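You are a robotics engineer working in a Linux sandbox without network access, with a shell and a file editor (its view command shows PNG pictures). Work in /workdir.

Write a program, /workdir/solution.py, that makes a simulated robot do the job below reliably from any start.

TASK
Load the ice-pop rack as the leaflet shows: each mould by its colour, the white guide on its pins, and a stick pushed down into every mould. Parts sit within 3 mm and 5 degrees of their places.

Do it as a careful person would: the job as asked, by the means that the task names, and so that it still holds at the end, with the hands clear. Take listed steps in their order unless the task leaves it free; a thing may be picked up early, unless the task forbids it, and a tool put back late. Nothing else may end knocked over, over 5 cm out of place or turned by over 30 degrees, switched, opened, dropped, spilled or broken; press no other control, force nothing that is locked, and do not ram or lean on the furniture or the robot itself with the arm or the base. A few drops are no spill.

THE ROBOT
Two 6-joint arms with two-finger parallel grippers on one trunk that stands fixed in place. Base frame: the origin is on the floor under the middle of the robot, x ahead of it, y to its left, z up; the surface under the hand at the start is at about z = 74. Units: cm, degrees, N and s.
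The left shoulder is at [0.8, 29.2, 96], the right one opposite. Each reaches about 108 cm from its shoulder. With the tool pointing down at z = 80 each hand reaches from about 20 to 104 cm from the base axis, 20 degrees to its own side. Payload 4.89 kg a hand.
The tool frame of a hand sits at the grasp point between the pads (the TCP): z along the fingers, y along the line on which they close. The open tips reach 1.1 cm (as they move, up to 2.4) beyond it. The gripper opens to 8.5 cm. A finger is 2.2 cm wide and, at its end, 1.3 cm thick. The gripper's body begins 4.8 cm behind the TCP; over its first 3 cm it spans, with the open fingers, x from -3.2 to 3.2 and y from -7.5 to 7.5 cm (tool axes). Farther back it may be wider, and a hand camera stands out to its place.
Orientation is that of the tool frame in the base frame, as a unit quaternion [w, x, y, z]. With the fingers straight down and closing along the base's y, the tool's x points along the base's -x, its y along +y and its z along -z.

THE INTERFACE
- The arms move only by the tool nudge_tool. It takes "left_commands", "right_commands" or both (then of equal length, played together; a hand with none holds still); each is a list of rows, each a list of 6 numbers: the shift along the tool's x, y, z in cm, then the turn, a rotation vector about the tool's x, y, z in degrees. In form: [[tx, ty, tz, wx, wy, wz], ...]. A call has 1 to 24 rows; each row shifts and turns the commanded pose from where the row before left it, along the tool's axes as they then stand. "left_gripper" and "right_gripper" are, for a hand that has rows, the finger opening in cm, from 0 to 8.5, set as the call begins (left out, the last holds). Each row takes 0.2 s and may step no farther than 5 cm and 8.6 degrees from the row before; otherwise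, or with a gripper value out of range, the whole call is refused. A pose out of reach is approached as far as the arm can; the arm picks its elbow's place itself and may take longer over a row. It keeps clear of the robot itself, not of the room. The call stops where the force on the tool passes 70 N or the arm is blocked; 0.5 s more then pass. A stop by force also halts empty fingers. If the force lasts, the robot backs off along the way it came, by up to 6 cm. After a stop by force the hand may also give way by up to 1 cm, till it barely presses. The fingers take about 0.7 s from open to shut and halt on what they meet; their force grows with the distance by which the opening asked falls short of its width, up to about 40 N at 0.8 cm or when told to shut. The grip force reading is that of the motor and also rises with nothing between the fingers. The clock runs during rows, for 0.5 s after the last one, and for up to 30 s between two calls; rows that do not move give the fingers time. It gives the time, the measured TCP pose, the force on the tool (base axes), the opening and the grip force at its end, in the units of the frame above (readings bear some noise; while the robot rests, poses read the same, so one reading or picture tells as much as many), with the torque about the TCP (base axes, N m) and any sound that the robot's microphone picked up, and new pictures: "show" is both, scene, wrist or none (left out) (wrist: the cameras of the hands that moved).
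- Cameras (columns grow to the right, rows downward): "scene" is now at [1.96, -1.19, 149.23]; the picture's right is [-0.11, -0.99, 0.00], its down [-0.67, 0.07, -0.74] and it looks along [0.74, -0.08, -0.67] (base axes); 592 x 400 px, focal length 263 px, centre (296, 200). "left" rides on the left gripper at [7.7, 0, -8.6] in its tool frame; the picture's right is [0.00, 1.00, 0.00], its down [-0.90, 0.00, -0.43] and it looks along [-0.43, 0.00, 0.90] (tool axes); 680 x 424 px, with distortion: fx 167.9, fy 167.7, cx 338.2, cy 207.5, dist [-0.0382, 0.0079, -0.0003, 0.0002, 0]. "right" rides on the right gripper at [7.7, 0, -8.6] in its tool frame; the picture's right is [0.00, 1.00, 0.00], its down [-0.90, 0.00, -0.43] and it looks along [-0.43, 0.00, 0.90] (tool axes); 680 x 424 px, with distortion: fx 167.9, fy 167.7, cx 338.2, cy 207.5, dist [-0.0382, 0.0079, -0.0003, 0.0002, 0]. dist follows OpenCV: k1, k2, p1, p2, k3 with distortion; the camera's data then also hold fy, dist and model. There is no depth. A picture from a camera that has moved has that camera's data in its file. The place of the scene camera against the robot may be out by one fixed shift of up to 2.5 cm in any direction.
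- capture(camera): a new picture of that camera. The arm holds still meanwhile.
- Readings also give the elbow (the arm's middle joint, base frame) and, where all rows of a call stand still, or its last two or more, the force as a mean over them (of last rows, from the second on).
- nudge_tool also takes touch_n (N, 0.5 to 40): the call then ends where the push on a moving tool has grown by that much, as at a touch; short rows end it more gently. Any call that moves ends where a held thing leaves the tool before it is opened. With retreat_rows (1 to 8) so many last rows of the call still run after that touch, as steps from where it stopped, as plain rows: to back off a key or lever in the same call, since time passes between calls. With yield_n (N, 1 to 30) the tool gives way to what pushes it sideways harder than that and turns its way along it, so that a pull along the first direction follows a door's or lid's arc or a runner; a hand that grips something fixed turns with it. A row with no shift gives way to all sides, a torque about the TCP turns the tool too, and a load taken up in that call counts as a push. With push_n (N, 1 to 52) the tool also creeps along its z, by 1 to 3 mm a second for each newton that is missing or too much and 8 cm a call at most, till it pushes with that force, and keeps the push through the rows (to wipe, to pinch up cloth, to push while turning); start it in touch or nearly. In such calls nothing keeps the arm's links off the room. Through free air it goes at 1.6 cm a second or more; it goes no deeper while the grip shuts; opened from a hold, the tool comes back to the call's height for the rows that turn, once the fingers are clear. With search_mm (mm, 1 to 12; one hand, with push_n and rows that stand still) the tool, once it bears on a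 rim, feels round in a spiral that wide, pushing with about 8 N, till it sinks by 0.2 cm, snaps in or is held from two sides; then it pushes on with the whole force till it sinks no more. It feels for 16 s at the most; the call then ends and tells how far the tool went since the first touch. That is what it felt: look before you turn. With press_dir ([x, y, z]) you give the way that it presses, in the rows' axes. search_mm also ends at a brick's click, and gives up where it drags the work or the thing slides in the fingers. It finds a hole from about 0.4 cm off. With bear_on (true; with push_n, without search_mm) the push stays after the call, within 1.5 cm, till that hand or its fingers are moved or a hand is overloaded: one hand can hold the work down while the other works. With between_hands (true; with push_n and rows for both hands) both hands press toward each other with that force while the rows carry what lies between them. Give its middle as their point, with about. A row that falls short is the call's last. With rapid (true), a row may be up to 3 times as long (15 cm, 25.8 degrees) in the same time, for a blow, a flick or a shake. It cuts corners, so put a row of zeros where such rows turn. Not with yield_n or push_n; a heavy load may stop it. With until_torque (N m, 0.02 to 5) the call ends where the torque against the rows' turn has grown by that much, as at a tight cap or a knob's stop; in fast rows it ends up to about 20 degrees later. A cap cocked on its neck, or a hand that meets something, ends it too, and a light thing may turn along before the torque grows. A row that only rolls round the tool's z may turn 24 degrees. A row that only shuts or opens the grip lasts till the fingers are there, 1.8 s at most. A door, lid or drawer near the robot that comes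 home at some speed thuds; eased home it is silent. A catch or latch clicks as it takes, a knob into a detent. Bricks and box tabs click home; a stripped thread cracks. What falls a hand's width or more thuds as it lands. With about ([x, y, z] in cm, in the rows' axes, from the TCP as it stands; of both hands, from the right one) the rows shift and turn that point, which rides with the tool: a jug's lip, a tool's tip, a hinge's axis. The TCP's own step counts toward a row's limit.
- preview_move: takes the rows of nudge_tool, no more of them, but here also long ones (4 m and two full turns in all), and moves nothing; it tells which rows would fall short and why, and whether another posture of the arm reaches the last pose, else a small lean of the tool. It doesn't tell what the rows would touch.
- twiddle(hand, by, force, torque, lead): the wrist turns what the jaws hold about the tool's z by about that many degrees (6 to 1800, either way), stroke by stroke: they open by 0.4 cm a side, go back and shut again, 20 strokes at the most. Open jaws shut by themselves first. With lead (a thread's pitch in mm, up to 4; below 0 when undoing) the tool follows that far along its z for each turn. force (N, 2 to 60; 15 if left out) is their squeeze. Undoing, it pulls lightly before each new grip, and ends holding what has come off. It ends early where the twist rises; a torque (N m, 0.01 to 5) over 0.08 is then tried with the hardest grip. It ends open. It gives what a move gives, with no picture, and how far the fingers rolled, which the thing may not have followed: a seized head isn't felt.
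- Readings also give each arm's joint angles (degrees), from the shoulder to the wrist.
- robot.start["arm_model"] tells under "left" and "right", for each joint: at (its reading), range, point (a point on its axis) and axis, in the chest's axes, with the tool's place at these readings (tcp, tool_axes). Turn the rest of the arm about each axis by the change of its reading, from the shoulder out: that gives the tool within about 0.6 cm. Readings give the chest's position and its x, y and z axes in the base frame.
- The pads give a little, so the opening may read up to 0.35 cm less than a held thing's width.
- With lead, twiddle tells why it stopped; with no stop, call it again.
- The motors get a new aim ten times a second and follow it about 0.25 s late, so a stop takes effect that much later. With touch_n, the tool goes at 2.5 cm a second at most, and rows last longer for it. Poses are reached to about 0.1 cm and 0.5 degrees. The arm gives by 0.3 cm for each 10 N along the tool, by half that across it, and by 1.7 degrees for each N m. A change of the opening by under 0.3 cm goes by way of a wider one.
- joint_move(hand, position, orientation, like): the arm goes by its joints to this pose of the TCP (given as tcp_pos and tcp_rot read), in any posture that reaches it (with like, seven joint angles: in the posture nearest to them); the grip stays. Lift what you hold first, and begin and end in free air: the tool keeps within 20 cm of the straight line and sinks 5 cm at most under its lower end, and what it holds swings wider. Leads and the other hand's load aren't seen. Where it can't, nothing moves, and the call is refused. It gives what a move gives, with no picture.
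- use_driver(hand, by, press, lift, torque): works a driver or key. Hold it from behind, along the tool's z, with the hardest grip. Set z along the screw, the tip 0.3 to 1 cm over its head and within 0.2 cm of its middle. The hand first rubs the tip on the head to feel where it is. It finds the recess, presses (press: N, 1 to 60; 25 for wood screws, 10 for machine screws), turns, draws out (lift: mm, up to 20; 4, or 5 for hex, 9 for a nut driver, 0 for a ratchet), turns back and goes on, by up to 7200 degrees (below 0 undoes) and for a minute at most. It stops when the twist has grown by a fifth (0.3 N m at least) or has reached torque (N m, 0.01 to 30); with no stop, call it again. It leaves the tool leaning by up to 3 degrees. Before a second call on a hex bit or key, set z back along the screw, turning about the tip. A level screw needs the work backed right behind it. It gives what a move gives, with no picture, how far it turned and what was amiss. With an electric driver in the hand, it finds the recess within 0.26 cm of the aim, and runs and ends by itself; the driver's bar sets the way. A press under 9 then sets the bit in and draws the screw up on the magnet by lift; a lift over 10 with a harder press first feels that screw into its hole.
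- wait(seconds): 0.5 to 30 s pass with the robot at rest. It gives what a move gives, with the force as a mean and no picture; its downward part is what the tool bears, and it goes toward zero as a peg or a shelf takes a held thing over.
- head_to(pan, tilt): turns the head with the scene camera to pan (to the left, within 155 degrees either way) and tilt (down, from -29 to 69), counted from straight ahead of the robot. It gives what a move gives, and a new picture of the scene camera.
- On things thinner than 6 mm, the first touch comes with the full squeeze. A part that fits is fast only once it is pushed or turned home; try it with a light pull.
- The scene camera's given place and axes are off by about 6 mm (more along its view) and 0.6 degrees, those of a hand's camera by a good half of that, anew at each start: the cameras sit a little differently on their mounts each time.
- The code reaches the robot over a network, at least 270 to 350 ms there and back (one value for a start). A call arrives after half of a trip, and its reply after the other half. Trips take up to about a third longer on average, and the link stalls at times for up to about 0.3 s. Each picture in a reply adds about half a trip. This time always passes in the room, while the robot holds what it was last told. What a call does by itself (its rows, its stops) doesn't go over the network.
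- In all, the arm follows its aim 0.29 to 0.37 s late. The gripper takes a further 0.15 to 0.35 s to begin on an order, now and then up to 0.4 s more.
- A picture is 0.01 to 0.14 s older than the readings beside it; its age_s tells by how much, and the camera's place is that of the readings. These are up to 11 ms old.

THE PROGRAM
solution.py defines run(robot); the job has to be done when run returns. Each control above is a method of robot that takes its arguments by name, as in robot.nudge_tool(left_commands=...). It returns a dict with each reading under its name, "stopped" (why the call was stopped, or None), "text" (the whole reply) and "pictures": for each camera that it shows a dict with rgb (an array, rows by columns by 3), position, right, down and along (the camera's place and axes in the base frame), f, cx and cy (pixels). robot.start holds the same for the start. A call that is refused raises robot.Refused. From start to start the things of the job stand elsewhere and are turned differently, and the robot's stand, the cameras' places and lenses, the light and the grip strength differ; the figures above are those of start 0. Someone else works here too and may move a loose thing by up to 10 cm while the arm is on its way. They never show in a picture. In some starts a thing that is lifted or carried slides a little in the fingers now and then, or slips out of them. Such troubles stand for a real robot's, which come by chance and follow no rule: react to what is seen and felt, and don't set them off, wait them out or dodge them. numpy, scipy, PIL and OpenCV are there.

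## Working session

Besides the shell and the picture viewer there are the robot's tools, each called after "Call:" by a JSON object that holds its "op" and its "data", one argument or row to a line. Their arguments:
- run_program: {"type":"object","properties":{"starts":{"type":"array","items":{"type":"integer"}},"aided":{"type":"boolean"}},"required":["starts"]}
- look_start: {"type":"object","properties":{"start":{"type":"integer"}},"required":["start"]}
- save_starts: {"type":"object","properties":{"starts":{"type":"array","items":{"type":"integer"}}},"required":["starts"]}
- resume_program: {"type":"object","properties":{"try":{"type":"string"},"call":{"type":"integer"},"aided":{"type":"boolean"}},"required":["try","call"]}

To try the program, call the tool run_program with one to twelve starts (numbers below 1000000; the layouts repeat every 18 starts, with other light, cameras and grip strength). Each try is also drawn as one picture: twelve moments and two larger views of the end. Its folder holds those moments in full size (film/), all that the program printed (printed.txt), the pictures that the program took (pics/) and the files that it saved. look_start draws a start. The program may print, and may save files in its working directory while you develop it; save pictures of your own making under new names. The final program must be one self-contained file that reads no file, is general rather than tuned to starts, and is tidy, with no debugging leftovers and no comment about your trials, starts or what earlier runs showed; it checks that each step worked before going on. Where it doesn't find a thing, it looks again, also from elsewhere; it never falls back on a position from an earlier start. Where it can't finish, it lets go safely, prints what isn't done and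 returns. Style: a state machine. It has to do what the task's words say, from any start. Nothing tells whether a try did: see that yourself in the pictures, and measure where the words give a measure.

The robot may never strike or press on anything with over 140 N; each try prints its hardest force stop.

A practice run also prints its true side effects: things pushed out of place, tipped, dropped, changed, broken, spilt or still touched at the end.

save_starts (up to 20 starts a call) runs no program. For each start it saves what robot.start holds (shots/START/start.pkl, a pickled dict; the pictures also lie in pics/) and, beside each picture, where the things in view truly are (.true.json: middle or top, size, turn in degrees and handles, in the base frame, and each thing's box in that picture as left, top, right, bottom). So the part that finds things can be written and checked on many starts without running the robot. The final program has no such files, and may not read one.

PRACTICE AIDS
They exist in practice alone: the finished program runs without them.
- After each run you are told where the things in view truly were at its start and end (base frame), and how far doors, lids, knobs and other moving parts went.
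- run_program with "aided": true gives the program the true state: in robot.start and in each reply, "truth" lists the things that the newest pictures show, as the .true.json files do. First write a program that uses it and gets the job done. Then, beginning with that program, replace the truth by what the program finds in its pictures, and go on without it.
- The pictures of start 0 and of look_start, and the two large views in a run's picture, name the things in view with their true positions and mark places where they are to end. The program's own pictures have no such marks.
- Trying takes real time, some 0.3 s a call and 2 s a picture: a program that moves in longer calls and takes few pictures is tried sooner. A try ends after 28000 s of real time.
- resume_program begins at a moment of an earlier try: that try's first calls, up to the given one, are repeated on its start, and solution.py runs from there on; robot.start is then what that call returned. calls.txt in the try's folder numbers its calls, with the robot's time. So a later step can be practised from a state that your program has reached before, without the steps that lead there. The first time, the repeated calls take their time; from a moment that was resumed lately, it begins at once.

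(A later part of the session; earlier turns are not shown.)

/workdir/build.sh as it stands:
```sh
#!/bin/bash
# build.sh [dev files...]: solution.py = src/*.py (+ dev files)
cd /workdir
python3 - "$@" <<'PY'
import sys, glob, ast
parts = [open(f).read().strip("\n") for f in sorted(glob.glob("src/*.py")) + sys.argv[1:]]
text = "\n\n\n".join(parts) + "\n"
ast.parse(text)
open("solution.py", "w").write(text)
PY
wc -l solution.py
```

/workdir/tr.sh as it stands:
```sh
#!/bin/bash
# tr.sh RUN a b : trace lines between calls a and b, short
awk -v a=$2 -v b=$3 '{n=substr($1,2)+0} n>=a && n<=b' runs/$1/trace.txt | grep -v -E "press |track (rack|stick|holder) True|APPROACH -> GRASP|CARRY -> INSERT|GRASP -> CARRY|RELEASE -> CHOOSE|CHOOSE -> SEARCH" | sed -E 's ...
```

Call:
{"op": "run_program", "data": {
  "starts": [109,116,118,120,123],
  "aided": true
}}

```text
start 109: the program ran to its end; ended at 2615 s after 643 calls; force stops 0; side effects: none; picture: runs/027_start109/film.png
truly, at the start (base frame, cm): ice-pop rack middle [75.8, -21.6, 79.9], turned -84.0 degrees; mamey mould middle [84.2, 2.9, 79.2], turned -90.0 degrees; mamey mould middle [69.2, 6.7, 78.7], turned -4.0 degrees; lime mould middle [84.2, -2.3, 79.2], turned -90.0 degrees; lime mould middle [74.5, 19.7, 78.7], turned -36.0 degrees; hibiscus mould middle [84.2, 8.1, 79.2], turned -90.0 degrees; hibiscus mould middle [76.2, -2.3, 79.2], turned -90.0 degrees; pineapple mould middle [84.2, 13.3, 79.2], turned -90.0 degrees; pineapple mould middle [68.3, 0.8, 78.7], turned -90.0 degrees; slotted stick guide middle [97.8, -26.0, 75.7], turned -78.0 degrees; ice-pop stick middle [75.2, -45.8, 80.4], turned -93.0 degrees; ice-pop stick middle [80.1, -46.2, 80.4], turned -93.0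 degrees; ice-pop stick middle [75.0, -49.4, 80.4], turned -93.0 degrees; ice-pop stick middle [80.0, -49.8, 80.4], turned -93.0 degrees; ice-pop stick middle [74.8, -53.0, 80.4], turned -93.0 degrees; ice-pop stick middle [79.8, -53.4, 80.4], turned -93.0 degrees
truly, at the end (base frame, cm): ice-pop rack middle [75.8, -21.6, 79.9], turned -84.0 degrees; mamey mould middle [71.5, -13.7, 79.4], turned -83.0 degrees; lime mould middle [72.2, -19.2, 79.4], turned -83.0 degrees; hibiscus mould middle [72.8, -24.6, 79.4], turned -84.0 degrees; pineapple mould middle [73.4, -30.1, 79.4], turned -84.0 degrees; slotted stick guide middle [75.8, -21.6, 85.9], turned -83.0 degrees; ice-pop stick middle [79.5, -24.0, 83.7], turned -83.0 degrees; ice-pop stick middle [80.1, -29.5, 83.7], turned 96.0 degrees; ice-pop stick middle [72.7, -24.7, 83.7], turned 96.0 degrees; ice-pop stick middle [73.3, -30.2, 83.7], turned -84.0 degrees; ice-pop stick middle [72.1, -19.3, 83.7], turned 97.0 degrees; ice-pop stick middle [71.5, -13.8, 83.7], turned -84.0 degrees
RESULT s@199:ok s@252:ok s@309:ok s@479:ok s@519:ok s@577:ok calls 643

start 116: the program ran to its end; ended at 5351 s after 1109 calls; force stops 0; side effects: none; picture: runs/027_start116/film.png
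truly, at the start (base frame, cm): ice-pop rack middle [71.7, -20.8, 79.9], turned -90.0 degrees; mamey mould middle [79.2, 2.9, 79.2], turned -90.0 degrees; mamey mould middle [71.2, 8.1, 79.2], turned -90.0 degrees; lime mould middle [90.7, -4.5, 78.7], turned -138.0 degrees; lime mould middle [63.3, 15.0, 78.7], turned -7.0 degrees; hibiscus mould middle [79.2, 8.1, 79.2], turned -90.0 degrees; hibiscus mould middle [71.2, -2.3, 79.2], turned -90.0 degrees; pineapple mould middle [79.6, 24.4, 78.7], turned -126.0 degrees; pineapple mould middle [71.2, 2.9, 79.2], turned -90.0 degrees; slotted stick guide middle [90.0, -22.0, 75.7], turned -90.0 degrees; ice-pop stick middle [73.5, -39.8, 80.4], turned -80.0 degrees; ice-pop stick middle [78.5, -39.2, 80.4], turned -80.0 degrees; ice-pop stick middle [74.1, -43.4, 80.4], turned -80.0 degrees; ice-pop stick middle [79.1, -42.7, 80.4], turned -80.0 degrees; ice-pop stick middle [74.8, -46.9, 80.4], turned -80.0 degrees; ice-pop stick middle [79.7, -46.3, 80.4], turned -80.0 degrees
truly, at the end (base frame, cm): ice-pop rack middle [71.7, -20.8, 79.9], turned -90.0 degrees; mamey mould middle [68.3, -12.6, 79.4], turned -91.0 degrees; lime mould middle [68.3, -18.0, 79.4], turned -90.0 degrees; hibiscus mould middle [68.2, -23.5, 79.4], turned -90.0 degrees; pineapple mould middle [68.3, -29.1, 79.4], turned 90.0 degrees; slotted stick guide middle [71.6, -20.9, 85.9], turned -90.0 degrees; ice-pop stick middle [72.2, -33.0, 85.3], turned -140.0 degrees; ice-pop stick middle [68.3, -18.1, 83.7], turned 90.0 degrees; ice-pop stick middle [75.0, -23.7, 83.7], turned 89.0 degrees; ice-pop stick middle [71.5, -27.6, 84.9], turned 17.0 degrees; ice-pop stick middle [75.0, -18.1, 83.7], turned 89.0 degrees; ice-pop stick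 middle [75.1, -29.1, 83.7], turned -90.0 degrees; ice-pop stick middle [75.0, -12.7, 83.7], turned 90.0 degrees; mould holder middle [75.2, 5.5, 75.6], turned -90.0 degrees; stick holder middle [77.0, -44.8, 76.1], turned -72.0 degrees; cross handle middle [66.7, 50.0, 74.9], turned -90.0 degrees
RESULT s@210:ok s@300:FAIL s@474:FAIL s@665:ok s@726:FAIL s@889:ok calls 1109

start 118: the program ran to its end; ended at 2789 s after 571 calls; force stops 0; side effects: none; picture: runs/027_start118/film.png
truly, at the start (base frame, cm): ice-pop rack middle [81.4, -27.6, 79.9], turned -91.0 degrees; mamey mould middle [89.2, -2.1, 79.2], turned -90.0 degrees; mamey mould middle [73.4, -1.5, 78.7], turned -148.0 degrees; lime mould middle [99.5, -11.0, 78.7], turned -93.0 degrees; lime mould middle [81.2, 8.3, 79.2], turned -90.0 degrees; hibiscus mould middle [89.2, 3.1, 79.2], turned -90.0 degrees; hibiscus mould middle [81.2, -7.3, 79.2], turned -90.0 degrees; pineapple mould middle [88.1, 17.1, 78.7], turned 4.0 degrees; pineapple mould middle [81.2, -2.1, 79.2], turned -90.0 degrees; slotted stick guide middle [104.0, -28.6, 75.7], turned -93.0 degrees; ice-pop stick middle [88.7, -47.0, 80.4], turned -111.0 degrees; ice-pop stick middle [93.2, -49.0, 80.4], turned -111.0 degrees; ice-pop stick middle [87.4, -50.4, 80.4], turned -111.0 degrees; ice-pop stick middle [92.0, -52.4, 80.4], turned -111.0 degrees; ice-pop stick middle [86.1, -53.8, 80.4], turned -111.0 degrees; ice-pop stick middle [90.7, -55.8, 80.4], turned -111.0 degrees
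truly, at the end (base frame, cm): ice-pop rack middle [81.5, -27.6, 79.9], turned -91.0 degrees; mamey mould middle [78.1, -19.3, 79.4], turned -91.0 degrees; lime mould middle [78.0, -24.9, 79.4], turned -91.0 degrees; hibiscus mould middle [78.0, -30.3, 79.4], turned -91.0 degrees; pineapple mould middle [78.1, -35.9, 79.4], turned -91.0 degrees; slotted stick guide middle [81.5, -27.7, 85.9], turned -91.0 degrees; ice-pop stick middle [84.9, -25.0, 83.7], turned -90.0 degrees; ice-pop stick middle [73.2, -23.4, 79.5], turned 179.0 degrees; ice-pop stick middle [84.9, -30.4, 83.7], turned -91.0 degrees; ice-pop stick middle [84.8, -36.0, 83.7], turned 89.0 degrees; ice-pop stick middle [77.6, -42.0, 74.5], turned -96.0 degrees; ice-pop stick middle [78.0, -30.4, 83.7], turned 89.0 degrees; ice-pop stick middle [84.8, -12.8, 74.1], turned 91.0 degrees; mould holder middle [85.2, 0.5, 75.6], turned -90.0 degrees
RESULT s@213:FAIL s@236:ok s@291:FAIL s@387:FAIL s@406:ok s@445:FAIL calls 571

start 120: the program ran to its end; ended at 2423 s after 549 calls; force stops 0; side effects: pop stick on the floor; picture: runs/027_start120/film.png
truly, at the start (base frame, cm): ice-pop rack middle [67.5, -26.2, 79.9], turned -89.0 degrees; mamey mould middle [74.2, -2.1, 79.2], turned -90.0 degrees; mamey mould middle [57.1, 1.7, 78.7], turned 19.0 degrees; lime mould middle [74.2, -7.3, 79.2], turned -90.0 degrees; lime mould middle [57.6, 9.6, 78.7], turned 123.0 degrees; hibiscus mould middle [74.2, 3.1, 79.2], turned -90.0 degrees; hibiscus mould middle [57.6, -7.4, 78.7], turned -70.0 degrees; pineapple mould middle [80.0, 16.2, 78.7], turned 17.0 degrees; pineapple mould middle [66.2, -2.1, 79.2], turned -90.0 degrees; slotted stick guide middle [85.0, -27.0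, 75.7], turned -90.0 degrees; ice-pop stick middle [61.3, -48.0, 80.4], turned -100.0 degrees; ice-pop stick middle [66.2, -49.2, 80.4], turned -100.0 degrees; ice-pop stick middle [60.7, -51.6, 80.4], turned -100.0 degrees; ice-pop stick middle [65.6, -52.7, 80.4], turned -100.0 degrees; ice-pop stick middle [60.0, -55.1, 80.4], turned -100.0 degrees; ice-pop stick middle [64.9, -56.3, 80.4], turned -100.0 degrees
truly, at the end (base frame, cm): ice-pop rack middle [67.5, -26.2, 79.9], turned -89.0 degrees; mamey mould middle [64.0, -18.0, 79.4], turned -89.0 degrees; lime mould middle [64.1, -23.5, 79.4], turned -89.0 degrees; hibiscus mould middle [64.2, -29.0, 79.4], turned -89.0 degrees; pineapple mould middle [64.2, -34.6, 79.4], turned -89.0 degrees; slotted stick guide middle [67.5, -26.2, 85.9], turned -89.0 degrees; leaflet middle [104.6, -24.5, 87.3], turned -94.0 degrees; cross handle middle [61.7, 45.0, 74.9], turned -90.0 degrees; star nozzle middle [65.2, 59.0, 76.8], turned -90.0 degrees; mould holder middle [70.2, 0.5, 75.6], turned -90.0 degrees; guide cap middle [64.2, 31.0, 75.4], turned -90.0 degrees; nozzle rest middle [65.2, 59.0, 75.7], turned -90.0 degrees
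RESULT s@193:ok s@231:FAIL s@299:FAIL s@384:ok s@429:ok s@485:ok calls 549

start 123: the program ran to its end; ended at 3482 s after 840 calls; force stops 0; side effects: none; picture: runs/027_start123/film.png
truly, at the start (base frame, cm): ice-pop rack middle [73.0, -13.6, 79.9], turned -93.0 degrees; mamey mould middle [83.6, 10.4, 79.2], turned -97.0 degrees; mamey mould middle [62.8, 19.2, 78.7], turned 167.0 degrees; lime mould middle [83.0, 5.3, 79.2], turned -97.0 degrees; lime mould middle [68.1, 33.1, 78.7], turned -43.0 degrees; hibiscus mould middle [84.3, 15.6, 79.2], turned -97.0 degrees; hibiscus mould middle [75.1, 6.2, 79.2], turned -97.0 degrees; pineapple mould middle [76.5, 34.7, 78.7], turned -124.0 degrees; pineapple mould middle [66.7, 8.8, 78.7], turned -29.0 degrees; slotted stick guide middle [91.4, -15.4, 75.7], turned 84.0 degrees; ice-pop stick middle [63.9, -35.5, 80.4], turned -82.0 degrees; ice-pop stick middle [68.9, -35.0, 80.4], turned -82.0 degrees; ice-pop stick middle [64.4, -39.1, 80.4], turned -82.0 degrees; ice-pop stick middle [69.4, -38.6, 80.4], turned -82.0 degrees; ice-pop stick middle [64.9, -42.6, 80.4], turned -82.0 degrees; ice-pop stick middle [69.9, -42.1, 80.4], turned -82.0 degrees
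truly, at the end (base frame, cm): ice-pop rack middle [73.1, -13.6, 79.9], turned -93.0 degrees; mamey mould middle [70.2, -5.2, 79.4], turned -93.0 degrees; lime mould middle [69.9, -10.7, 79.4], turned -93.0 degrees; hibiscus mould middle [69.7, -16.3, 79.4], turned -92.0 degrees; pineapple mould middle [69.2, -21.8, 79.4], turned 87.0 degrees; pineapple mould middle [76.1, -22.0, 79.4], turned -93.0 degrees; slotted stick guide middle [73.1, -13.7, 85.9], turned 87.0 degrees; ice-pop stick middle [76.4, -16.5, 83.7], turned -93.0 degrees; ice-pop stick middle [76.1, -22.1, 83.7], turned -93.0 degrees; ice-pop stick middle [75.0, 29.5, 74.1], turned -54.0 degrees; ice-pop stick middle [76.6, -11.1, 83.7], turned 87.0 degrees; ice-pop stick middle [69.3, -21.8, 83.7], turned 88.0 degrees; ice-pop stick middle [77.0, -5.6, 83.7], turned -93.0 degrees; ice-pop stick middle [69.9, -10.8, 83.7], turned -92.0 degrees; ice-pop stick middle [69.6, -16.3, 83.7], turned 87.0 degrees; mould holder middle [80.0, 13.5, 75.6], turned -97.0 degrees
RESULT s@188:ok s@228:ok s@339:ok s@392:FAIL s@477:ok s@760:ok calls 840
```

```bash
cd /workdir && ./build.sh && for r in "118 205 571"; do set -- $r; ./tr.sh 027_start$1 $2 $3 175 | grep -v -E "track_tip|stands|INSERT ->|SEARCH ->|goal rack .* lean 0$|  find stick False" | head -90; done
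```

```text
2218 solution.py
[213 682] STOP None ['heard: thud'] [ 81.52 -39.64 102.68] F [-1.2 -0.2 -0.2] 0.79
[213 682] DROPPED stick
[214 684] PRINT The stick left the fingers.
[218 694] find stick False 
[218 694] guess stick 4 [105.84 -19.99 75.14] [-0.63 -0.28 0.72] [0.37 3.62] err [12.64 29.11 -5.26] lean 43.6/1 dyaw 44.8
[222 728] guess stick 4 [116.39 -28.15 78.12] [-0.68 0.54 0.5 ] [0.54 4. ] 
[222 728] accept stick False 
[226 763] guess stick 8 [113.04 -13.01 74.46] [-0. -1. 0.] [0.52 8. ] 
[226 763] accept stick True 
[236 822] STOP None ['heard: thud'] [ 79.22 -33.81 102.73] F [-0.3 0.5 -0.3] 0.68
[236 822] DROPPED stick
[237 823] PRINT The stick left the fingers.
[241 833] find stick False 
[241 833] guess stick 4 [ 78.69 -29.43 84.97] [ 0.12 -0.99 0.01] [1.16 4. ] err [-0.01 -0.03 0.07] lean 89.2/90 dyaw -30.0
[245 868] guess stick 4 [ 78.71 -29.35 85.05] [ 0.13 -0.99 0.02] [1.08 4. ] err [0.01 0.05 0.15] lean 88.9/90 dyaw -29.5
[245 868] accept stick True err [0.01 0.05 0.15] lean 88.9/90 dyaw -29.5
[250 917] reach True above plan -0.65 touched True [-0.2 -0.5 0.1]
[291 1063] DROPPED stick
[292 1064] PRINT The stick left the fingers.
[296 1074] find stick False 
[296 1074] guess stick 4 [ 82.87 -29.74 84.98] [-0.07 -1. 0.02] [1.05 3.58] err [0.07 0.06 0.08] lean 88.6/90 dyaw 2.0
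[300 1107] guess stick 4 [ 82.86 -29.9 85.25] [-0.05 -1. 0. ] [1.04 3.8 ] err [ 0.06 -0.1 0.35] lean 90.0/90 dyaw 3.0
[300 1107] accept stick True err [ 0.06 -0.1 0.35] lean 90.0/90 dyaw 3.0
[300 1107] CHOOSE -> APPROACH 34.0 stick at [ 83.16 -24.2 85.25] right w0 grip 1.2 LOW short 0 tilt -75 yaw 20 cost 12.7 goal None [ 83.8 -12.22 85.25] lean 90
[305 1151] reach True above plan -0.64 touched True [0.5 0.4 0.8]
[305 1151] GRASP -> DRAG 0.0 
[309 1162] PRINT The stick had to be dragged.
[309 1162] DRAG -> CHOOSE 0.0 
[315 1185] find stick False 
[315 1185] guess stick 4 [ 83.63 -20.46 84.91] [0.03 1. 0. ] [1.01 4. ] err [ 0.03 -0.06 0.01] lean 90.0/90 dyaw -12.8
[319 1219] guess stick 4 [ 83.58 -20.55 84.85] [-0.03 -1. 0. ] [1.11 4. ] err [-0.02 -0.15 -0.05] lean 90.0/90 dyaw 35.2
[319 1219] accept stick True err [-0.02 -0.15 -0. ] lean 90.0/90 dyaw 35.2
[325 1271] reach True above plan -0.40 touched True [ 0.4 -0.2 0.2]
[336 1306] PRINT The stick stopped 6.5 cm above its place.
[340 1313] STOP stopped in row 1 (left hand): the held thing left the tool; ['heard: thud'] [ 84.81 -16.72 100.82] F [ 0. -0.3 -0.2] 0.0
[342 1316] PRINT The stick left the fingers.
[347 1334] find stick False 
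[347 1334] guess stick 4 [97.93 0.77 77.56] [-0.46 -0.45 0.77] [0.47 3.85] err [13.03 31.17 -6.14] lean 39.7/2 dyaw -44.7
[353 1382] guess stick 4 [99.78 4.57 74.46] [-0.53 -0.31 0.79] [0.47 4. ] err [14.88 34.97 -9.24] lean 38.2/2 dyaw 31.2
[353 1382] accept stick False 
[359 1428] guess stick 8 [99.35 8.07 74.94] [ 0.01 -1. 0. ] [0.54 8. ] 
[359 1428] accept stick True 
[387 1569] STOP None ['heard: thud'] [ 84.91 -36.26 102.98] F [-0.7 0.4 -0.1] 0.63
[387 1569] DROPPED stick
[388 1570] PRINT The stick left the fingers.
[392 1580] find stick False 
[392 1580] guess stick 4 [104.86 -24.08 85.91] [-0.76 -0.4 0.52] [0.43 3. ] err [11.86 8.32 11.41] lean 58.5/90 dyaw 16.6
[396 1615] guess stick 4 [111.56 -13.38 74.17] [-0. 1. 0.] [0.68 4. ] 
[396 1615] accept stick True 
[406 1674] DROPPED stick
[407 1675] PRINT The stick left the fingers.
[411 1685] find stick False 
[411 1685] guess stick 4 [ 79.65 -30.68 84.98] [ 0.3 -0.95 0.01] [1.02 4. ] err [-0.05 0.02 0.08] lean 89.6/90 dyaw 6.6
[415 1719] guess stick 4 [ 79.69 -30.83 85.05] [-0.32 0.95 0.01] [1.06 4. ] err [-0.01 -0.13 0.15] lean 89.6/90 dyaw 7.5
[415 1719] accept stick True err [-0.01 -0.13 0.15] lean 89.6/90 dyaw 7.5
[420 1760] reach True above plan -0.52 touched True [-0.1 -0.1 0.1]
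[445 1864] DROPPED stick
[446 1865] PRINT The stick left the fingers.
[450 1875] find stick False 
[450 1875] guess stick 4 [ 79.18 -22.59 85.05] [ 0.08 -1. 0.04] [0.94 3.98] err [-5.72 2.41 1.35] lean 87.6/0 dyaw 4.3
[454 1911] guess stick 4 [ 79.23 -22.71 84.91] [ 0.09 -1. 0. ] [1. 4.] err [-5.67 2.29 1.21] lean 89.7/0 dyaw 5.4
[454 1911] accept stick True err [-5.67 2.29 1.21] lean 89.7/0 dyaw 5.4
[460 1962] reach True above plan -0.40 touched True [-0.2 1. 0.9]
[466 1982] STOP stopped in row 7 (left hand): the held thing left the tool; ['heard: thud'] [ 74.99 -6.39 101.78] F [ 0. -0.5 -0.7] 0.0
[468 1985] PRINT The stick left the fingers.
[468 1985] CARRY -> CHOOSE 0.5 
[473 2003] find stick False 
[473 2003] guess stick 4 [ 73.24 -23.4 79.68] [0.26 0.08 0.96] [0.91 4. ] err [0.04 0. 0.18] lean 15.9/163 dyaw 2.5
[479 2052] guess stick 4 [ 73.17 -23.4 79.51] [0.26 0.03 0.97] [0.89 4. ] err [-0.03 -0. 0.01] lean 15.1/163 dyaw -9.9
[479 2052] accept stick True err [-0.03 -0. 0.06] lean 15.1/163 dyaw -9.9
[479 2052] PRINT No way was found to move the stick.
[479 2052] CHOOSE -> CHOOSE 51.7 
[479 2052] GIVEN UP stick
[485 2104] find stick False 
[485 2104] guess stick 4 [ 73.22 -23.39 79.53] [0.28 0.01 0.96] [0.8 4. ] err [0.02 0.01 0.03] lean 16.4/163 dyaw 3.3
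[489 2134] guess stick 4 [ 73.27 -23.39 79.73] [0.26 0.02 0.97] [1.02 4. ] err [0.07 0.01 0.23] lean 15.2/163 dyaw -4.5
[489 2134] accept stick True err [0.07 0.01 0.23] lean 15.2/163 dyaw -4.5
[494 2172] find stick False 
[494 2172] guess stick 4 [99.9 6.6 74.17] [ 0.02 -1. 0. ] [0.47 4. ] err [15. 31.6 -9.53] lean 90.0/0 dyaw -42.8
[498 2204] guess stick 4 [107.82 2.41 74.2 ] [ 0.03 -1. 0. ] [0.42 4. ] err [22.92 27.41 -9.5 ] lean 90.0/0 dyaw -42.8
[498 2204] accept stick False 
[503 2245] guess stick 8 [107.88 2.28 74.15] [-0.02 1. 0. ] [0.49 8. ] err [23.08 15.08 0.05] lean 90.0/90 dyaw 0.4
[503 2245] accept stick True err [23.08 15.08 0.05] lean 90.0/90 dyaw 0.4
[507 2286] find stick False 
[507 2286] guess stick 4 [111.41 -13.66 74.31] [-0. -1. 0.] [0.68 4. ] 
[513 2336] guess stick 4 [106.92 -18.4 74.04] [-0.04 1. 0.06] [0.63 4. ] err [13.92 14. -0.46] lean 86.6/90 dyaw -8.8
[513 2336] accept stick True err [13.92 14. -0.06] lean 86.6/90 dyaw -8.8
[513 2336] PRINT No way was found to move the stick.
[513 2336] CHOOSE -> CHOOSE 30.5 
[513 2336] GIVEN UP stick
```

```bash
cd /workdir && f() { ./tr.sh 027_start$1 $2 $3 165 | grep -v -E "track_tip|stands|INSERT ->|SEARCH ->|goal rack .* lean 0$|find stick False|accept stick False|left the fingers|GRASP ->|DRAG ->|CHOOSE -> CHOOSE|STOP None" | sed -E 's/stick //g; s/ dyaw.*//'; }; echo 120; f 120 229 380; echo 123; f 123 390 760 | head -70
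```

```text
120
[231 758] DROPPED stick
[236 769] guess 4 [ 68.86 -42.59 74.4 ] [-0.38 0.93 0.03] [0.77 2.25] err [-0.04 0.21 -0.1 ] lean 88.1/94
[240 803] guess 4 [ 68.98 -42.72 74.35] [-0.38 0.93 0.06] [0.79 2.6 ] err [ 0.08 0.08 -0.15] lean 86.7/94
[244 834] guess 8 [ 68.96 -42.74 74.45] [-0.38 0.92 0.08] [0.8 5.22] err [ 0.06 0.06 -0.05] lean 85.3/94
[244 834] accept True err [0.06 0.06 0.07] lean 85.3/94
[244 834] CHOOSE -> APPROACH 49.1 at [ 71.13 -47.99 74.1 ] right w0 grip 1.2 LOW short 0 tilt 60 yaw 40 cost 15.8 goal None [ 83.82 -57.74 74.1 ] lean 85
[246 874] track None err [0.06 0.06 0.07] lean 85.3/94
[249 881] reach True above plan -0.29 touched True [ 0. -0.5 1.6]
[253 894] PRINT The had to be dragged.
[257 909] guess 4 [ 90.5 -40.12 86.27] [0.05 1. 0.01] [0.39 3. ] err [21.1 2.98 11.77] lean 89.4/94
[261 940] guess 4 [ 94.82 -37.52 79.89] [-0.38 0.04 0.93] [0.54 4. ] err [25.42 5.58 5.39] lean 22.2/94
[265 975] guess 8 [ 92.23 -35.94 86.84] [-0.02 1. 0.01] [0.33 6. ] err [22.83 7.16 12.34] lean 89.3/94
[280 1054] guess 12 [ 94.81 -37.18 78.88] [-0.19 0.9 0.38] [0.38 9.12] err [25.41 5.92 4.38] lean 67.5/94
[285 1099] guess 4 [ 93.64 -34.58 83.85] [-0.33 -0.54 0.77] [0.55 4. ] err [24.24 8.52 9.35] lean 39.3/94
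[289 1132] guess 8 [ 94.61 -33.33 81.76] [-0.35 -0.46 0.82] [0.5 8. ] err [25.21 9.77 7.26] lean 35.1/94
[289 1132] PRINT The wasn't found again.
[299 1189] DROPPED stick
[304 1200] guess 4 [ 69.47 -43.03 74.35] [-0.36 0.93 0.03] [0.77 2.6 ] err [ 0.07 0.07 -0.15] lean 88.2/94
[308 1231] guess 4 [ 69.46 -43.15 74.53] [-0.39 0.91 0.11] [0.81 2.8 ] err [ 0.06 -0.05 0.03] lean 83.6/94
[312 1262] guess 8 [ 69.47 -43.09 74.47] [-0.38 0.92 0.09] [0.81 5.57] err [ 0.07 0.01 -0.03] lean 84.9/94
[312 1262] accept True err [0.07 0.01 0.1 ] lean 84.9/94
[312 1262] CHOOSE -> APPROACH 54.3 at [ 71.65 -48.33 74.1 ] right w0 grip 5.700000000000001 LOW short 0 tilt -100 yaw -60 cost 12.3 goal None [ 87.51 -50.41 74
[314 1303] track None err [0.07 0.01 0.1 ] lean 84.9/94
[317 1311] reach True above plan -0.41 touched True [ 0.3 -0.9 -0.2]
[321 1323] PRINT The had to be dragged.
[325 1337] guess 4 [ 92.12 -37.88 85.53] [-0.1 -0.99 0.03] [0.33 3.67] err [22.02 5.42 11.03] lean 88.1/94
[329 1369] guess 4 [ 95.16 -33.65 80.74] [-0.32 -0.55 0.78] [0.54 4. ] err [25.06 9.65 6.24] lean 39.2/94
[333 1403] guess 8 [ 92.68 -35.49 86.9 ] [-0.01 1. 0.01] [0.37 6. ] err [22.58 7.81 12.4 ] lean 89.7/94
[348 1481] guess 12 [ 94.59 -36.44 79.19] [-0.27 0.83 0.49] [0.28 9.22] err [24.49 6.86 4.69] lean 60.5/94
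[353 1526] guess 4 [ 93.64 -39.14 83.59] [-0.27 0.45 0.85] [0.56 4. ] err [23.54 4.16 9.09] lean 31.6/94
[357 1558] guess 8 [ 94.61 -38.73 80.31] [-0.26 0.47 0.84] [0.46 8. ] err [24.51 4.57 5.81] lean 32.7/94
[357 1558] PRINT The wasn't found again.
123
[392 1566] DROPPED stick
[399 1589] guess 4 [ 75.74 -20.67 84.97] [-0.93 -0.37 0. ] [1.16 3.78] err [0.04 0.03 0.07] lean 90.0/90
[403 1621] guess 4 [ 75.7 -20.71 84.9 ] [-0.93 -0.37 0. ] [1.22 3.88] err [-0. -0.01 -0. ] lean 90.0/90
[403 1621] accept True err [-0. -0.01 -0. ] lean 90.0/90
[410 1668] reach True above plan -0.39 touched True [0.6 0.5 0.7]
[420 1694] PRINT The stopped 6.9 cm above its place.
[427 1710] PRINT The stopped 6.8 cm above its place.
[435 1727] PRINT The stopped 6.8 cm above its place.
[442 1743] PRINT The stopped 6.8 cm above its place.
[449 1759] PRINT The stopped 6.8 cm above its place.
[452 1765] STOP stopped in row 4 (left hand): the held thing left the tool; ['heard: thud, thud'] [ 74.96 1.51 101.94] F [-0.3 0.1 0.5] 0.01
[459 1789] guess 4 [ 76.03 -16.64 85.98] [ 0.06 -0.04 1. ] [0.57 2.15] err [-0.37 -0.14 2.28] lean 3.9/180
[463 1824] guess 4 [ 76.17 -22.54 83.62] [-0.01 0.03 1. ] [0.76 1.5 ] err [ 0.07 -0.54 -0.08] lean 1.6/1
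[467 1860] guess 8 [ 76.3 -16.66 83.95] [0. 0. 1.] [0.69 3.48] err [-0.1 -0.16 0.25] lean 0.2/180
[467 1860] accept True err [-0.1 -0.16 0.25] lean 0.2/180
[477 1919] DROPPED stick
[484 1944] guess 4 [ 80.15 -33.29 74.17] [-1. 0.07 0.02] [1.02 3.85] err [0.05 0.01 0.07] lean 88.7/90
[488 1980] guess 4 [ 80.16 -33.32 74.11] [-1. 0.07 0.03] [1.16 4. ] err [ 0.06 -0.02 0.01] lean 88.3/90
[488 1980] accept True err [ 0.06 -0.02 0.17] lean 88.3/90
[488 1980] CHOOSE -> APPROACH 29.4 at [ 74.47 -32.94 74.45] right w1.0 grip 10.4 LOW short 0 tilt 80 yaw -4 cost 14.1 goal None [64. 4.3 74.1] lean 90
[493 2030] reach True above plan -0.41 touched True [ 1. -0.5 0.9]
[506 2069] PRINT The doesn't stand where it was let go.
[511 2085] guess 4 [64.11 9.9 74.19] [ 0.02 -1. 0. ] [1.1 4. ] err [0.01 0. 0.09] lean 90.0/90
[515 2118] guess 4 [64.12 9.93 74.16] [-0.02 1. 0. ] [1.05 4. ] err [0.02 0.03 0.06] lean 90.0/90
[515 2118] accept True err [0.02 0.03 0.06] lean 90.0/90
[520 2168] reach True above plan -0.47 touched True [ 0.9 -0.3 0.8]
[532 2202] PRINT The stopped 6.8 cm above its place.
[539 2218] PRINT The stopped 6.8 cm above its place.
[546 2234] PRINT The stopped 6.8 cm above its place.
[554 2251] PRINT The stopped 6.8 cm above its place.
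[561 2267] PRINT The stopped 6.8 cm above its place.
[569 2285] STOP stopped in row 4 (left hand): the held thing left the tool; ['heard: thud'] [76.98 -2.98 95.56] F [0.5 0.1 0.7] 0.0
[579 2316] guess 4 [ 86.43 -12.77 74.34] [-0.84 0.54 0.04] [1.06 2.6 ] err [ 0.03 -0.07 0.24] lean 87.7/90
[585 2362] guess 4 [ 86.57 -12.86 74.22] [-0.85 0.53 0.04] [1.07 3.33] err [ 0.17 -0.16 0.12] lean 87.5/90
[585 2362] accept True err [ 0.17 -0.16 0.25] lean 87.5/90
[585 2362] CHOOSE -> APPROACH 39.1 at [ 91.41 -15.86 74.1 ] right w0 grip 3.45 LOW short 0 tilt 52 yaw 60 cost 15.3 goal None [ 98.95 -29.98 74.1 ] lean 88
[590 2411] reach True above plan -0.46 touched True [0.6 0.5 0.2]
[593 2418] PRINT The had to be dragged.
[597 2430] guess 4 [ 87.23 -14.23 74.1 ] [ 0.84 -0.54 0. ] [1.13 1.52] err [ 0.03 -0.03 0. ] lean 89.9/90
[601 2466] guess 4 [ 87.26 -14.3 74.22] [-0.84 0.53 0.03] [1.05 3.62] err [ 0.06 -0.1 0.12] lean 88.3/90
[601 2466] accept True err [ 0.06 -0.1 0.17] lean 88.3/90
[601 2466] CHOOSE -> APPROACH 34.7 at [ 92.08 -17.35 74.1 ] right w0 grip 5.700000000000001 LOW short 0 tilt -69 yaw -120 cost 14.4 goal None [ 99.51 -31.52 74
[606 2516] reach True above plan -0.49 touched True [ 0.2 -0.1 1.9]
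[609 2522] PRINT The had to be dragged.
[613 2536] guess 4 [ 87.85 -15. 73.99] [ 0.84 -0.54 0. ] [1.17 1.98] err [ 0.25 -0.1 -0.11] lean 90.0/90
[617 2571] guess 4 [ 87.72 -15.01 74.16] [-0.84 0.54 0.01] [1.06 3.7 ] err [ 0.12 -0.11 0.06] lean 89.2/90
[617 2571] accept True err [ 0.12 -0.11 0.08] lean 89.2/90
[617 2571] CHOOSE -> APPROACH 36.6 at [ 92.52 -18.09 74.1 ] right w0 grip 5.700000000000001 LOW short 0 tilt 103 yaw 80 cost 15.7 goal None [ 99.86 -32.31 74.1
[622 2620] reach True above plan -0.39 touched True [-0.7 0.1 -0.6]
[626 2633] PRINT The had to be dragged.
[630 2644] guess 4 [ 89.12 -16.91 73.88] [-0.84 0.54 0. ] [1.1 1.82] err [ 0.22 -0.01 -0.22] lean 90.0/90
[636 2692] guess 4 [ 88.87 -16.92 74.16] [-0.84 0.54 0.01] [1.05 4. ] err [-0.03 -0.02 0.06] lean 89.5/90
[636 2692] accept True err [-0.03 -0.02 0.06] lean 89.5/90
[636 2692] CHOOSE -> APPROACH 31.1 at [ 93.67 -20. 74.11] right w1.0 grip 10.4 LOW short 0 tilt 90 yaw 147 cost 14.8 goal None [64. 27.7 74.1] lean 90
[641 2746] reach True above plan -0.48 touched True [-0.3 0.7 0.5]
[645 2756] PRINT The wasn't gripped.
[649 2770] guess 4 [ 88.96 -17.08 74.16] [-0.85 0.52 0.04] [1.08 3.55] err [ 0.16 -0.08 0.06] lean 87.9/90
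[653 2805] guess 4 [ 88.92 -17.03 74.11] [-0.85 0.53 0. ] [1.09 3.9 ] err [ 0.12 -0.03 0.01] lean 89.8/90
[653 2805] accept True err [ 0.12 -0.03 0.02] lean 89.8/90
[653 2805] CHOOSE -> APPROACH 36.6 at [ 84.07 -14.03 74.15] right w1.0 grip 10.4 LOW short 0 tilt 110 yaw -32 cost 16.7 goal None [64. 4.3 74.1] lean 90
[658 2856] reach True above plan -0.39 touched True [ 0.3 -0.7 -0.5]
[671 2896] PRINT The doesn't stand where it was let go.
[676 2912] guess 4 [64. 9.91 74.24] [ 0. -1. 0.] [1.09 4. ] err [-0. 0.01 0.14] lean 89.8/90
[680 2946] guess 4 [64.09 9.95 74.06] [ 0.01 -1. 0.01] [1.06 4. ] err [ 0.09 0.05 -0.04] lean 89.6/90
[680 2946] accept True err [0.09 0.05 0.04] lean 89.6/90
[685 2999] reach True above plan -0.40 touched True [-0.1 0.5 -0.8]
[697 3032] PRINT The stopped 6.9 cm above its place.
[704 3048] PRINT The stopped 6.9 cm above its place.
[711 3063] PRINT The stopped 6.9 cm above its place.
[719 3081] PRINT The stopped 6.9 cm above its place.
```

```bash
cd /workdir && f() { ./tr.sh 027_start$1 $2 $3 165 | grep -v -E "track_tip|stands|INSERT ->|SEARCH ->|goal rack .* lean 0$|find stick False|accept stick False|left the fingers|GRASP ->|DRAG ->|CHOOSE -> CHOOSE|STOP None|guess" | sed -E 's/stick //g; s/ dyaw.*//'; }; echo 116; f 116 298 885 | head -90; grep -h ASIDE runs/027*/trace.txt | cut -c1-200 | head
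```

```text
116
[300 1158] DROPPED stick
[309 1203] accept True err [-0.04 -0. 0. ] lean 90.0/90
[315 1249] reach True above plan -0.20 touched True [-0.1 0.1 0.2]
[319 1259] PRINT The wasn't gripped.
[328 1309] accept True err [-0.03 0. 0.05] lean 89.8/90
[333 1353] reach True above plan -0.26 touched True [-0.5 0.3 0.8]
[337 1362] PRINT The wasn't gripped.
[345 1409] accept True err [0.01 0.05 0.01] lean 89.8/90
[351 1457] reach True above plan -0.21 touched True [ 1. -0.5 0.4]
[355 1466] PRINT The wasn't gripped.
[364 1515] accept True err [ 0.02 -0.02 -0.03] lean 90.0/90
[369 1560] reach True above plan -0.20 touched True [0. 0. 0.2]
[373 1570] PRINT The wasn't gripped.
[381 1615] accept True err [-0.02 -0.03 -0.01] lean 89.9/90
[387 1666] reach True above plan -0.19 touched True [ 1.5 -0.7 0.2]
[391 1676] PRINT The wasn't gripped.
[400 1726] accept True err [-0.03 -0.05 0.09] lean 90.0/90
[406 1776] reach True above plan -0.28 touched True [-0.4 0. 0.6]
[410 1786] PRINT The wasn't gripped.
[419 1836] accept True err [-0.02 -0.03 -0.03] lean 89.9/90
[424 1882] reach True above plan -0.14 touched True [-0.6 0.8 0.9]
[428 1892] PRINT The wasn't gripped.
[436 1939] accept True err [ 0.06 -0.04 -0.02] lean 89.7/90
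[441 1985] reach True above plan -0.22 touched True [0.4 0.3 0.4]
[445 1995] PRINT The wasn't gripped.
[453 2042] accept True err [0.02 0. 0.04] lean 89.5/90
[459 2094] reach True above plan -0.27 touched True [ 1.1 -0.9 1. ]
[463 2104] PRINT The wasn't gripped.
[463 2104] GIVEN UP stick
[474 2137] DROPPED stick
[483 2181] accept True err [-0.04 0.04 0.15] lean 88.5/90
[488 2233] reach True above plan -0.66 touched True [ 0.1 -0.5 0.6]
[492 2243] STOP stopped in row 7 (right hand): the held thing left the tool; ['heard: thud'] [ 66.67 -45.71 83.94] F [-0.1 -0.6 0.2] 0.0
[502 2295] accept True err [-0.05 -0.01 0.04] lean 90.0/90
[502 2295] CHOOSE -> APPROACH 37.3 at [ 69.08 -47.52 74.14] right w0 grip 3.45 LOW short 0 tilt 120 yaw -0 cost 20.8 goal None [ 63.97 -53.68 74.14] lean 90
[507 2342] reach True above plan -0.37 touched True [0.1 1. 0.4]
[510 2352] PRINT The had to be dragged.
[518 2400] accept True err [0. 0.08 0.02] lean 89.8/90
[518 2400] CHOOSE -> APPROACH 43.7 at [ 66.96 -50.24 74.14] right w0 grip 5.700000000000001 LOW short 0 tilt -60 yaw -40 cost 14.9 goal None [ 64.99 -62.08 74.
[523 2447] reach True above plan -0.34 touched True [-0.2 0.7 0.8]
[526 2456] PRINT The had to be dragged.
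[534 2502] accept True err [-0.01 0.06 0.01] lean 89.9/90
[534 2502] CHOOSE -> APPROACH 41.6 at [ 66.58 -54.27 74.11] right w0 grip 5.700000000000001 LOW short 0 tilt -75 yaw -20 cost 14.2 goal None [ 64.05 -57.37 74.
[539 2549] reach True above plan -0.32 touched True [ 1.1 -0.1 0.9]
[542 2556] PRINT The had to be dragged.
[550 2604] accept True err [0.04 0.06 0.01] lean 89.9/90
[550 2604] CHOOSE -> APPROACH 35.8 at [ 66. -54.96 74.12] right w0 grip 5.700000000000001 LOW short 0 tilt 75 yaw 40 cost 14.3 goal None [ 63.46 -58.05 74.12] 
[552 2644] track None err [0.04 0.06 0.01] lean 90.1/90
[555 2652] reach True above plan -0.33 touched True [ 0.3 -0.9 0.2]
[558 2659] PRINT The had to be dragged.
[566 2708] accept True err [0.02 0.01 0.03] lean 89.7/90
[571 2758] reach True above plan -0.40 touched True [ 0.3 -0.4 0.5]
[575 2770] STOP stopped in row 15 (right hand): the held thing left the tool ['heard: thud'] [ 66.94 -45.86 100.91] F [-0.6 0.3 0.4] 0.01
[585 2824] accept True err [0.02 0.05 0.05] lean 89.8/90
[585 2824] CHOOSE -> APPROACH 45.0 at [ 70.94 -50.05 74.18] right w0 grip 5.700000000000001 LOW short 0 tilt -75 yaw -20 cost 12.6 goal None [ 65.64 -56.05 74.
[590 2871] reach True above plan -0.37 touched True [-0.4 0.1 0.7]
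[593 2880] PRINT The had to be dragged.
[601 2930] accept True err [-0. 0.04 0.07] lean 89.3/90
[606 2979] reach True above plan -0.53 touched True [ 0.2 0.4 -0.4]
[612 2999] track rack None 0.83/6 err [-0.03 0.1 -0. ] lean 0.0/0
[613 3001] track rack None 1.00/2 err [-0.03 0.1 -0. ] lean 0.0/0
[619 3014] PRINT The stopped 6.7 cm above its place.
[621 3018] track rack None 1.00/2 err [-0.03 0.1 -0. ] lean 0.0/0
[626 3029] PRINT The stopped 6.7 cm above its place.
[628 3033] track rack None 0.33/3 err [-0.03 0.1 -0. ] lean 0.0/0
[633 3044] PRINT The stopped 6.7 cm above its place.
[635 3048] track rack None 1.00/2 err [-0.03 0.1 -0. ] lean 0.0/0
[636 3050] STOP stopped in row 3 (right hand): the held thing left the tool; ['heard: thud, thud'] [ 74.2 -21.3 101.1] F [0. 0.1 1.1] 0.0
[646 3100] accept True err [0.04 0.07 0.04] lean 89.6/90
[652 3151] reach True above plan -0.44 touched True [-0.2 0.6 0. ]
[656 3162] PRINT The wasn't gripped.
[656 3162] GIVEN UP stick
[665 3190] DROPPED stick
[674 3235] accept True err [-0.09 -0.07 0.1 ] lean 89.7/90
[674 3235] CHOOSE -> APPROACH 18.0 at [ 76.69 -33.56 78.43] right w1.0 grip 10.4 LOW short 0 tilt 80 yaw -108 cost 12.5 goal rack [2.75 3.4 4. ] lean 0 ASIDE [
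[679 3286] reach True above plan -0.50 touched True [-0.3 -0.8 0.2]
[684 3298] STOP stopped in row 8 (right hand): the held thing left the tool; [] [ 73.85 -44.3 91.18] F [ 0.4 -0.7 -0.9] 0.0
[694 3348] accept True err [-0.02 -0.09 0.22] lean 89.9/90
[694 3348] CHOOSE -> APPROACH 18.7 at [ 74.81 -34.29 78.51] right w1.0 grip 10.4 LOW short 0 tilt 80 yaw -91 cost 12.7 goal rack [2.75 3.4 4. ] lean 0 ASIDE [-
[699 3399] reach True above plan -0.64 touched True [ 0.5 -1. 0.5]
[716 3448] PRINT The isn't where it was.
[716 3448] APPROACH -> CHOOSE 0.1 
[726 3475] DROPPED stick
[735 3521] accept True err [-0.09 -0.06 0.02] lean 88.7/90
[740 3566] reach True above plan -0.73 touched True [-0.1 -0.3 0.9]
[744 3576] PRINT The wasn't gripped.
[752 3619] accept True err [-0.12 0.12 0.08] lean 88.6/90
[757 3658] reach True above plan -1.17 touched False [ 0. -0.1 -0.4]
[761 3668] PRINT The wasn't gripped.
[771 3721] accept True err [ 0.07 -0.1 0.04] lean 88.2/90
[528 2085] CHOOSE -> APPROACH cpu 23.0 stick at [ 72.24 -36.16  74.39] right w1.0 grip 5.7 LOW short 4 tilt 75 yaw -44 cost 20.1 goal rack [8.25 3.4  4.  ] lean 0 ASIDE [1.5 0.  0. ]
[674 3235] CHOOSE -> APPROACH cpu 18.0 stick at [ 76.69 -33.56  78.43] right w1.0 grip 10.4 LOW short 0 tilt 80 yaw -108 cost 12.5 goal rack [2.75 3.4  4.  ] lean 0 ASIDE [-0.  -1.5  0. ]
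[694 3348] CHOOSE -> APPROACH cpu 18.7 stick at [ 74.81 -34.29  78.51] right w1.0 grip 10.4 LOW short 0 tilt 80 yaw -91 cost 12.7 goal rack [2.75 3.4  4.  ] lean 0 ASIDE [-1.3 -0.8  0. ]
[771 3263] CHOOSE -> APPROACH cpu 2.5 stick at [ 65.56 -26.51  74.58] right w1.0 grip 10.4 LOW short 2 tilt 60 yaw -60 cost 4.7 goal rack [-2.75  3.4   4.  ] lean 0 ASIDE [-1.5  0.   0. ]
```

```bash
cd /workdir && for r in "123 403 452" "123 515 545" "123 680 760" "116 601 636" "118 319 340"; do set -- $r; echo "== $r"; ./tr.sh 027_start$1 $2 $3 200 | grep -E "CHOOSE -> APP|track_tip|PRINT|RELEASE" | sed -E 's/stick //g' | cut -c1-170 | head -14; done; echo; echo "== successes"; grep -h -A12 "LOW.*goal rack" runs/027_start109/trace.txt runs/027_start120/trace.txt | grep -E "CHOOSE -> APP|track_tip|PRINT" | sed -E 's/stick //g; s/ +/ /g' | cut -c1-150 | head -40
```

```text
== 123 403 452
[403 1621] CHOOSE -> APPROACH 1.2 at [ 80.99 -18.6 84.89] left w1.0 grip 10.4 LOW short 0 tilt 50 yaw -158 cost 1.4 goal rack [ 8.25 -3.4 4. ] lean 0
[415 1683] track_tip True err [0.01 0.06 0.02] lean 0.5/179 dyaw -0.1 local [ 6.97 -0.04 9.01]
[420 1694] PRINT The stopped 6.9 cm above its place.
[422 1699] track_tip True err [-0.04 -0.05 0.09] lean 0.1/180 dyaw 0.2 local [ 6.95 -0. 9.03]
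[427 1710] PRINT The stopped 6.8 cm above its place.
[429 1714] track_tip True err [-0.03 -0.02 0.05] lean 0.0/180 dyaw 0.1 local [ 6.97 -0.04 9.01]
[435 1727] PRINT The stopped 6.8 cm above its place.
[437 1732] track_tip True err [-0.05 0.01 0.02] lean 0.2/180 dyaw 0.1 local [ 6.99 -0.08 8.99]
[442 1743] PRINT The stopped 6.8 cm above its place.
[444 1747] track_tip True err [-0.06 -0.02 0.08] lean 0.3/180 dyaw 0.3 local [ 7.01 -0.08 8.96]
[449 1759] PRINT The stopped 6.8 cm above its place.
[451 1763] track_tip True err [-0.1 0.08 0.06] lean 0.3/180 dyaw 0.3 local [ 6.99 -0.12 8.99]
== 123 515 545
[515 2118] CHOOSE -> APPROACH 2.7 at [64.24 4.23 74.16] left w1.0 grip 10.4 LOW short 0 tilt 50 yaw 91 cost 1.2 goal rack [ 8.25 -3.4 4. ] lean 0
[526 2189] track_tip True err [0.06 0.06 0.03] lean 0.8/1 dyaw 0.4 local [6.91 0.08 9.1 ]
[532 2202] PRINT The stopped 6.8 cm above its place.
[534 2206] track_tip True err [ 0. 0.05 -0.06] lean 0.2/1 dyaw 0.1 local [6.93 0.04 9.08]
[539 2218] PRINT The stopped 6.8 cm above its place.
[541 2222] track_tip True err [ 0.04 0.05 -0.01] lean 0.4/1 dyaw -0.6 local [6.91 0.04 9.1 ]
== 123 680 760
[680 2946] CHOOSE -> APPROACH 7.9 at [64.12 4.25 74.18] left w1.0 grip 10.4 LOW short 0 tilt 50 yaw 90 cost 1.4 goal rack [ 8.25 -3.4 4. ] lean 0
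[691 3019] track_tip True err [0.12 0.03 0.08] lean 0.7/178 dyaw 0.3 local [6.87 0.24 9.09]
[697 3032] PRINT The stopped 6.9 cm above its place.
[699 3036] track_tip True err [0.06 0.02 0.06] lean 0.2/179 dyaw 0.2 local [6.89 0.12 9.07]
[704 3048] PRINT The stopped 6.9 cm above its place.
[706 3052] track_tip True err [0. 0. 0.03] lean 0.5/179 dyaw 0.3 local [6.92 0.04 9.04]
[711 3063] PRINT The stopped 6.9 cm above its place.
[713 3068] track_tip True err [0.13 0.05 0.03] lean 0.3/179 dyaw 0.3 local [6.89 0.16 9.07]
[719 3081] PRINT The stopped 6.9 cm above its place.
[721 3085] track_tip True err [0.11 0.08 0.02] lean 0.3/179 dyaw 0.0 local [6.92 0.12 9.04]
[727 3102] INSERT -> RELEASE 0.1 
[729 3108] CHOOSE -> APPROACH 0.9 at [ 65. -42.83 74.7 ] right w1.0 grip 10.4 short 0 tilt 15 yaw -82 cost 6.5 goal rack [-8.25 3.4 4. ] lean 0
[740 3145] track_tip True err [ 0.03 -0.02 -0.01] lean 0.4/0 dyaw 0.0 local [ 2.65 -0.08 11.65]
[747 3165] INSERT -> RELEASE 0.1 
== 116 601 636
[601 2930] CHOOSE -> APPROACH 3.9 at [ 68.48 -52.94 74.1 ] right w1.0 grip 10.4 LOW short 0 tilt -65 yaw -71 cost 8.0 goal rack [-2.75 -3.4 4. ] lean 0
[612 2999] track_tip True err [ 0.33 0.48 -0.07] lean 4.8/179 dyaw -1.2 local [-8.76 -0.4 5.84]
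[613 3001] track_tip True err [ 0.4 0.46 -0.11] lean 0.1/176 dyaw -1.1 local [-8.77 -0.4 5.82]
[619 3014] PRINT The stopped 6.7 cm above its place.
[621 3018] track_tip True err [ 0.34 0.44 -0.11] lean 0.2/176 dyaw -1.2 local [-8.76 -0.36 5.84]
[626 3029] PRINT The stopped 6.7 cm above its place.
[628 3033] track_tip True err [ 0.41 0.52 -0.09] lean 0.4/176 dyaw -0.3 local [-8.77 -0.4 5.82]
[633 3044] PRINT The stopped 6.7 cm above its place.
[635 3048] track_tip True err [ 0.34 0.49 -0.15] lean 0.4/175 dyaw -1.2 local [-8.75 -0.36 5.88]
== 118 319 340
[319 1219] CHOOSE -> APPROACH 15.7 at [ 83.4 -26.24 84.9 ] left w1.0 grip 8.9 LOW short 0 tilt 45 yaw 88 cost 6.9 goal rack [ 8.25 -3.4 4. ] lean 0
[331 1294] track_tip True err [-0.02 -0.11 -0.25] lean 3.9/0 dyaw 0.0 local [ 4.91 -0.03 9.05]
[336 1306] PRINT The stopped 6.5 cm above its place.
[338 1310] track_tip True err [ 0.06 -0.06 -0.26] lean 0.2/3 dyaw -0.3 local [4.88 0.05 9.08]

== successes
[208 670] CHOOSE -> APPROACH cpu 3.7 at [ 74.04 -20.17 85.07] right w1.0 grip 10.4 LOW short 0 tilt 50 yaw -82 cost 1.2 goal rack [-8.25 -3.4 4. ] lea
[218 730] track_tip True err [-0.12 0.08 0. ] lean 1.4/179 dyaw 0.6 local [ 6.88 -0.12 9.18]
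[261 880] CHOOSE -> APPROACH cpu 1.2 at [ 75.71 -36.16 74.09] right w1.0 grip 10.4 LOW short 0 tilt 55 yaw -100 cost 0.9 goal rack [ 2.75 -3.4 4. ] le
[271 942] track_tip True err [0. 0.23 0.36] lean 2.7/178 dyaw -4.4 local [7.63 0.03 7.18]
[276 953] PRINT The stopped 7.1 cm above its place.
[406 1644] CHOOSE -> APPROACH cpu 1.0 at [ 80.66 -39.72 74.29] right w1.0 grip 10.4 LOW short 0 tilt 40 yaw -178 cost 3.0 goal rack [ 8.25 -3.4 4. ] l
[417 1713] track_tip True err [-0.03 0.06 -0.03] lean 2.0/180 dyaw 0.3 local [ 5.61 -0.04 10.45]
[423 1726] PRINT The stopped 6.8 cm above its place.
[488 1908] CHOOSE -> APPROACH cpu 2.6 at [ 74.27 -31.26 84.87] left w1.0 grip 10.4 LOW short 0 tilt 50 yaw 110 cost 1.6 goal rack [-8.25 3.4 4. ] lean
[500 1978] track_tip True err [0.01 0. 0.01] lean 0.1/1 dyaw -0.4 local [6.86 0.08 9. ]
[528 2085] CHOOSE -> APPROACH cpu 23.0 at [ 72.24 -36.16 74.39] right w1.0 grip 5.7 LOW short 4 tilt 75 yaw -44 cost 20.1 goal rack [8.25 3.4 4. ] lea
[540 2150] PRINT The left the fingers.
[548 2196] CHOOSE -> APPROACH cpu 0.7 at [ 79.12 -41.59 74.13] right w1.0 grip 10.4 LOW short 0 tilt 50 yaw -161 cost 2.4 goal rack [-2.75 3.4 4. ] le
[559 2262] track_tip True err [0. 0.01 0.09] lean 0.3/0 dyaw 0.1 local [7.05 0. 9.1 ]
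[602 2459] CHOOSE -> APPROACH cpu 2.3 at [ 74.67 -22.05 84.94] right w1.0 grip 10.4 LOW short 0 tilt 50 yaw -86 cost 3.2 goal rack [2.75 3.4 4. ] lean
[612 2520] track_tip True err [-3.18 -1.89 12.75] lean 2.1/178 dyaw -1.9 local [ 6.74 -0.08 9.34]
[202 646] CHOOSE -> APPROACH cpu 3.7 at [ 66.01 -26.24 85.11] right w1.0 grip 10.4 LOW short 0 tilt 50 yaw -90 cost 1.3 goal rack [-8.25 -3.4 4. ] lea
[212 704] track_tip True err [ 6.24 23.42 16.11] lean 0.9/1 dyaw 11.0 local [ 6.8 -0. 9.07]
[397 1732] CHOOSE -> APPROACH cpu 2.4 at [ 64.04 -25.58 84.91] left w1.0 grip 10.4 LOW short 0 tilt 50 yaw 89 cost 1.3 goal rack [ 2.75 -3.4 4. ] lean
[409 1796] track_tip True err [0.03 0.11 0.01] lean 0.4/0 dyaw -0.6 local [ 6.79 -0. 8.9 ]
[438 1898] CHOOSE -> APPROACH cpu 3.4 at [ 66.03 -26.47 85. ] right w1.0 grip 10.4 LOW short 0 tilt 50 yaw -90 cost 1.1 goal rack [ 8.25 -3.4 4. ] lea
[448 1957] track_tip True err [-0.02 0.01 -0.09] lean 0.9/180 dyaw 0.1 local [6.85 0.04 9.03]
[494 2104] CHOOSE -> APPROACH cpu 1.8 at [ 68.14 -30.42 84.99] right w1.0 grip 10.4 LOW short 0 tilt 50 yaw -102 cost 2.1 goal rack [-2.75 3.4 4. ] le
[504 2160] track_tip True err [-3.31 -1.5 12.7 ] lean 0.5/0 dyaw 0.1 local [7.17 0.04 8.66]
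```

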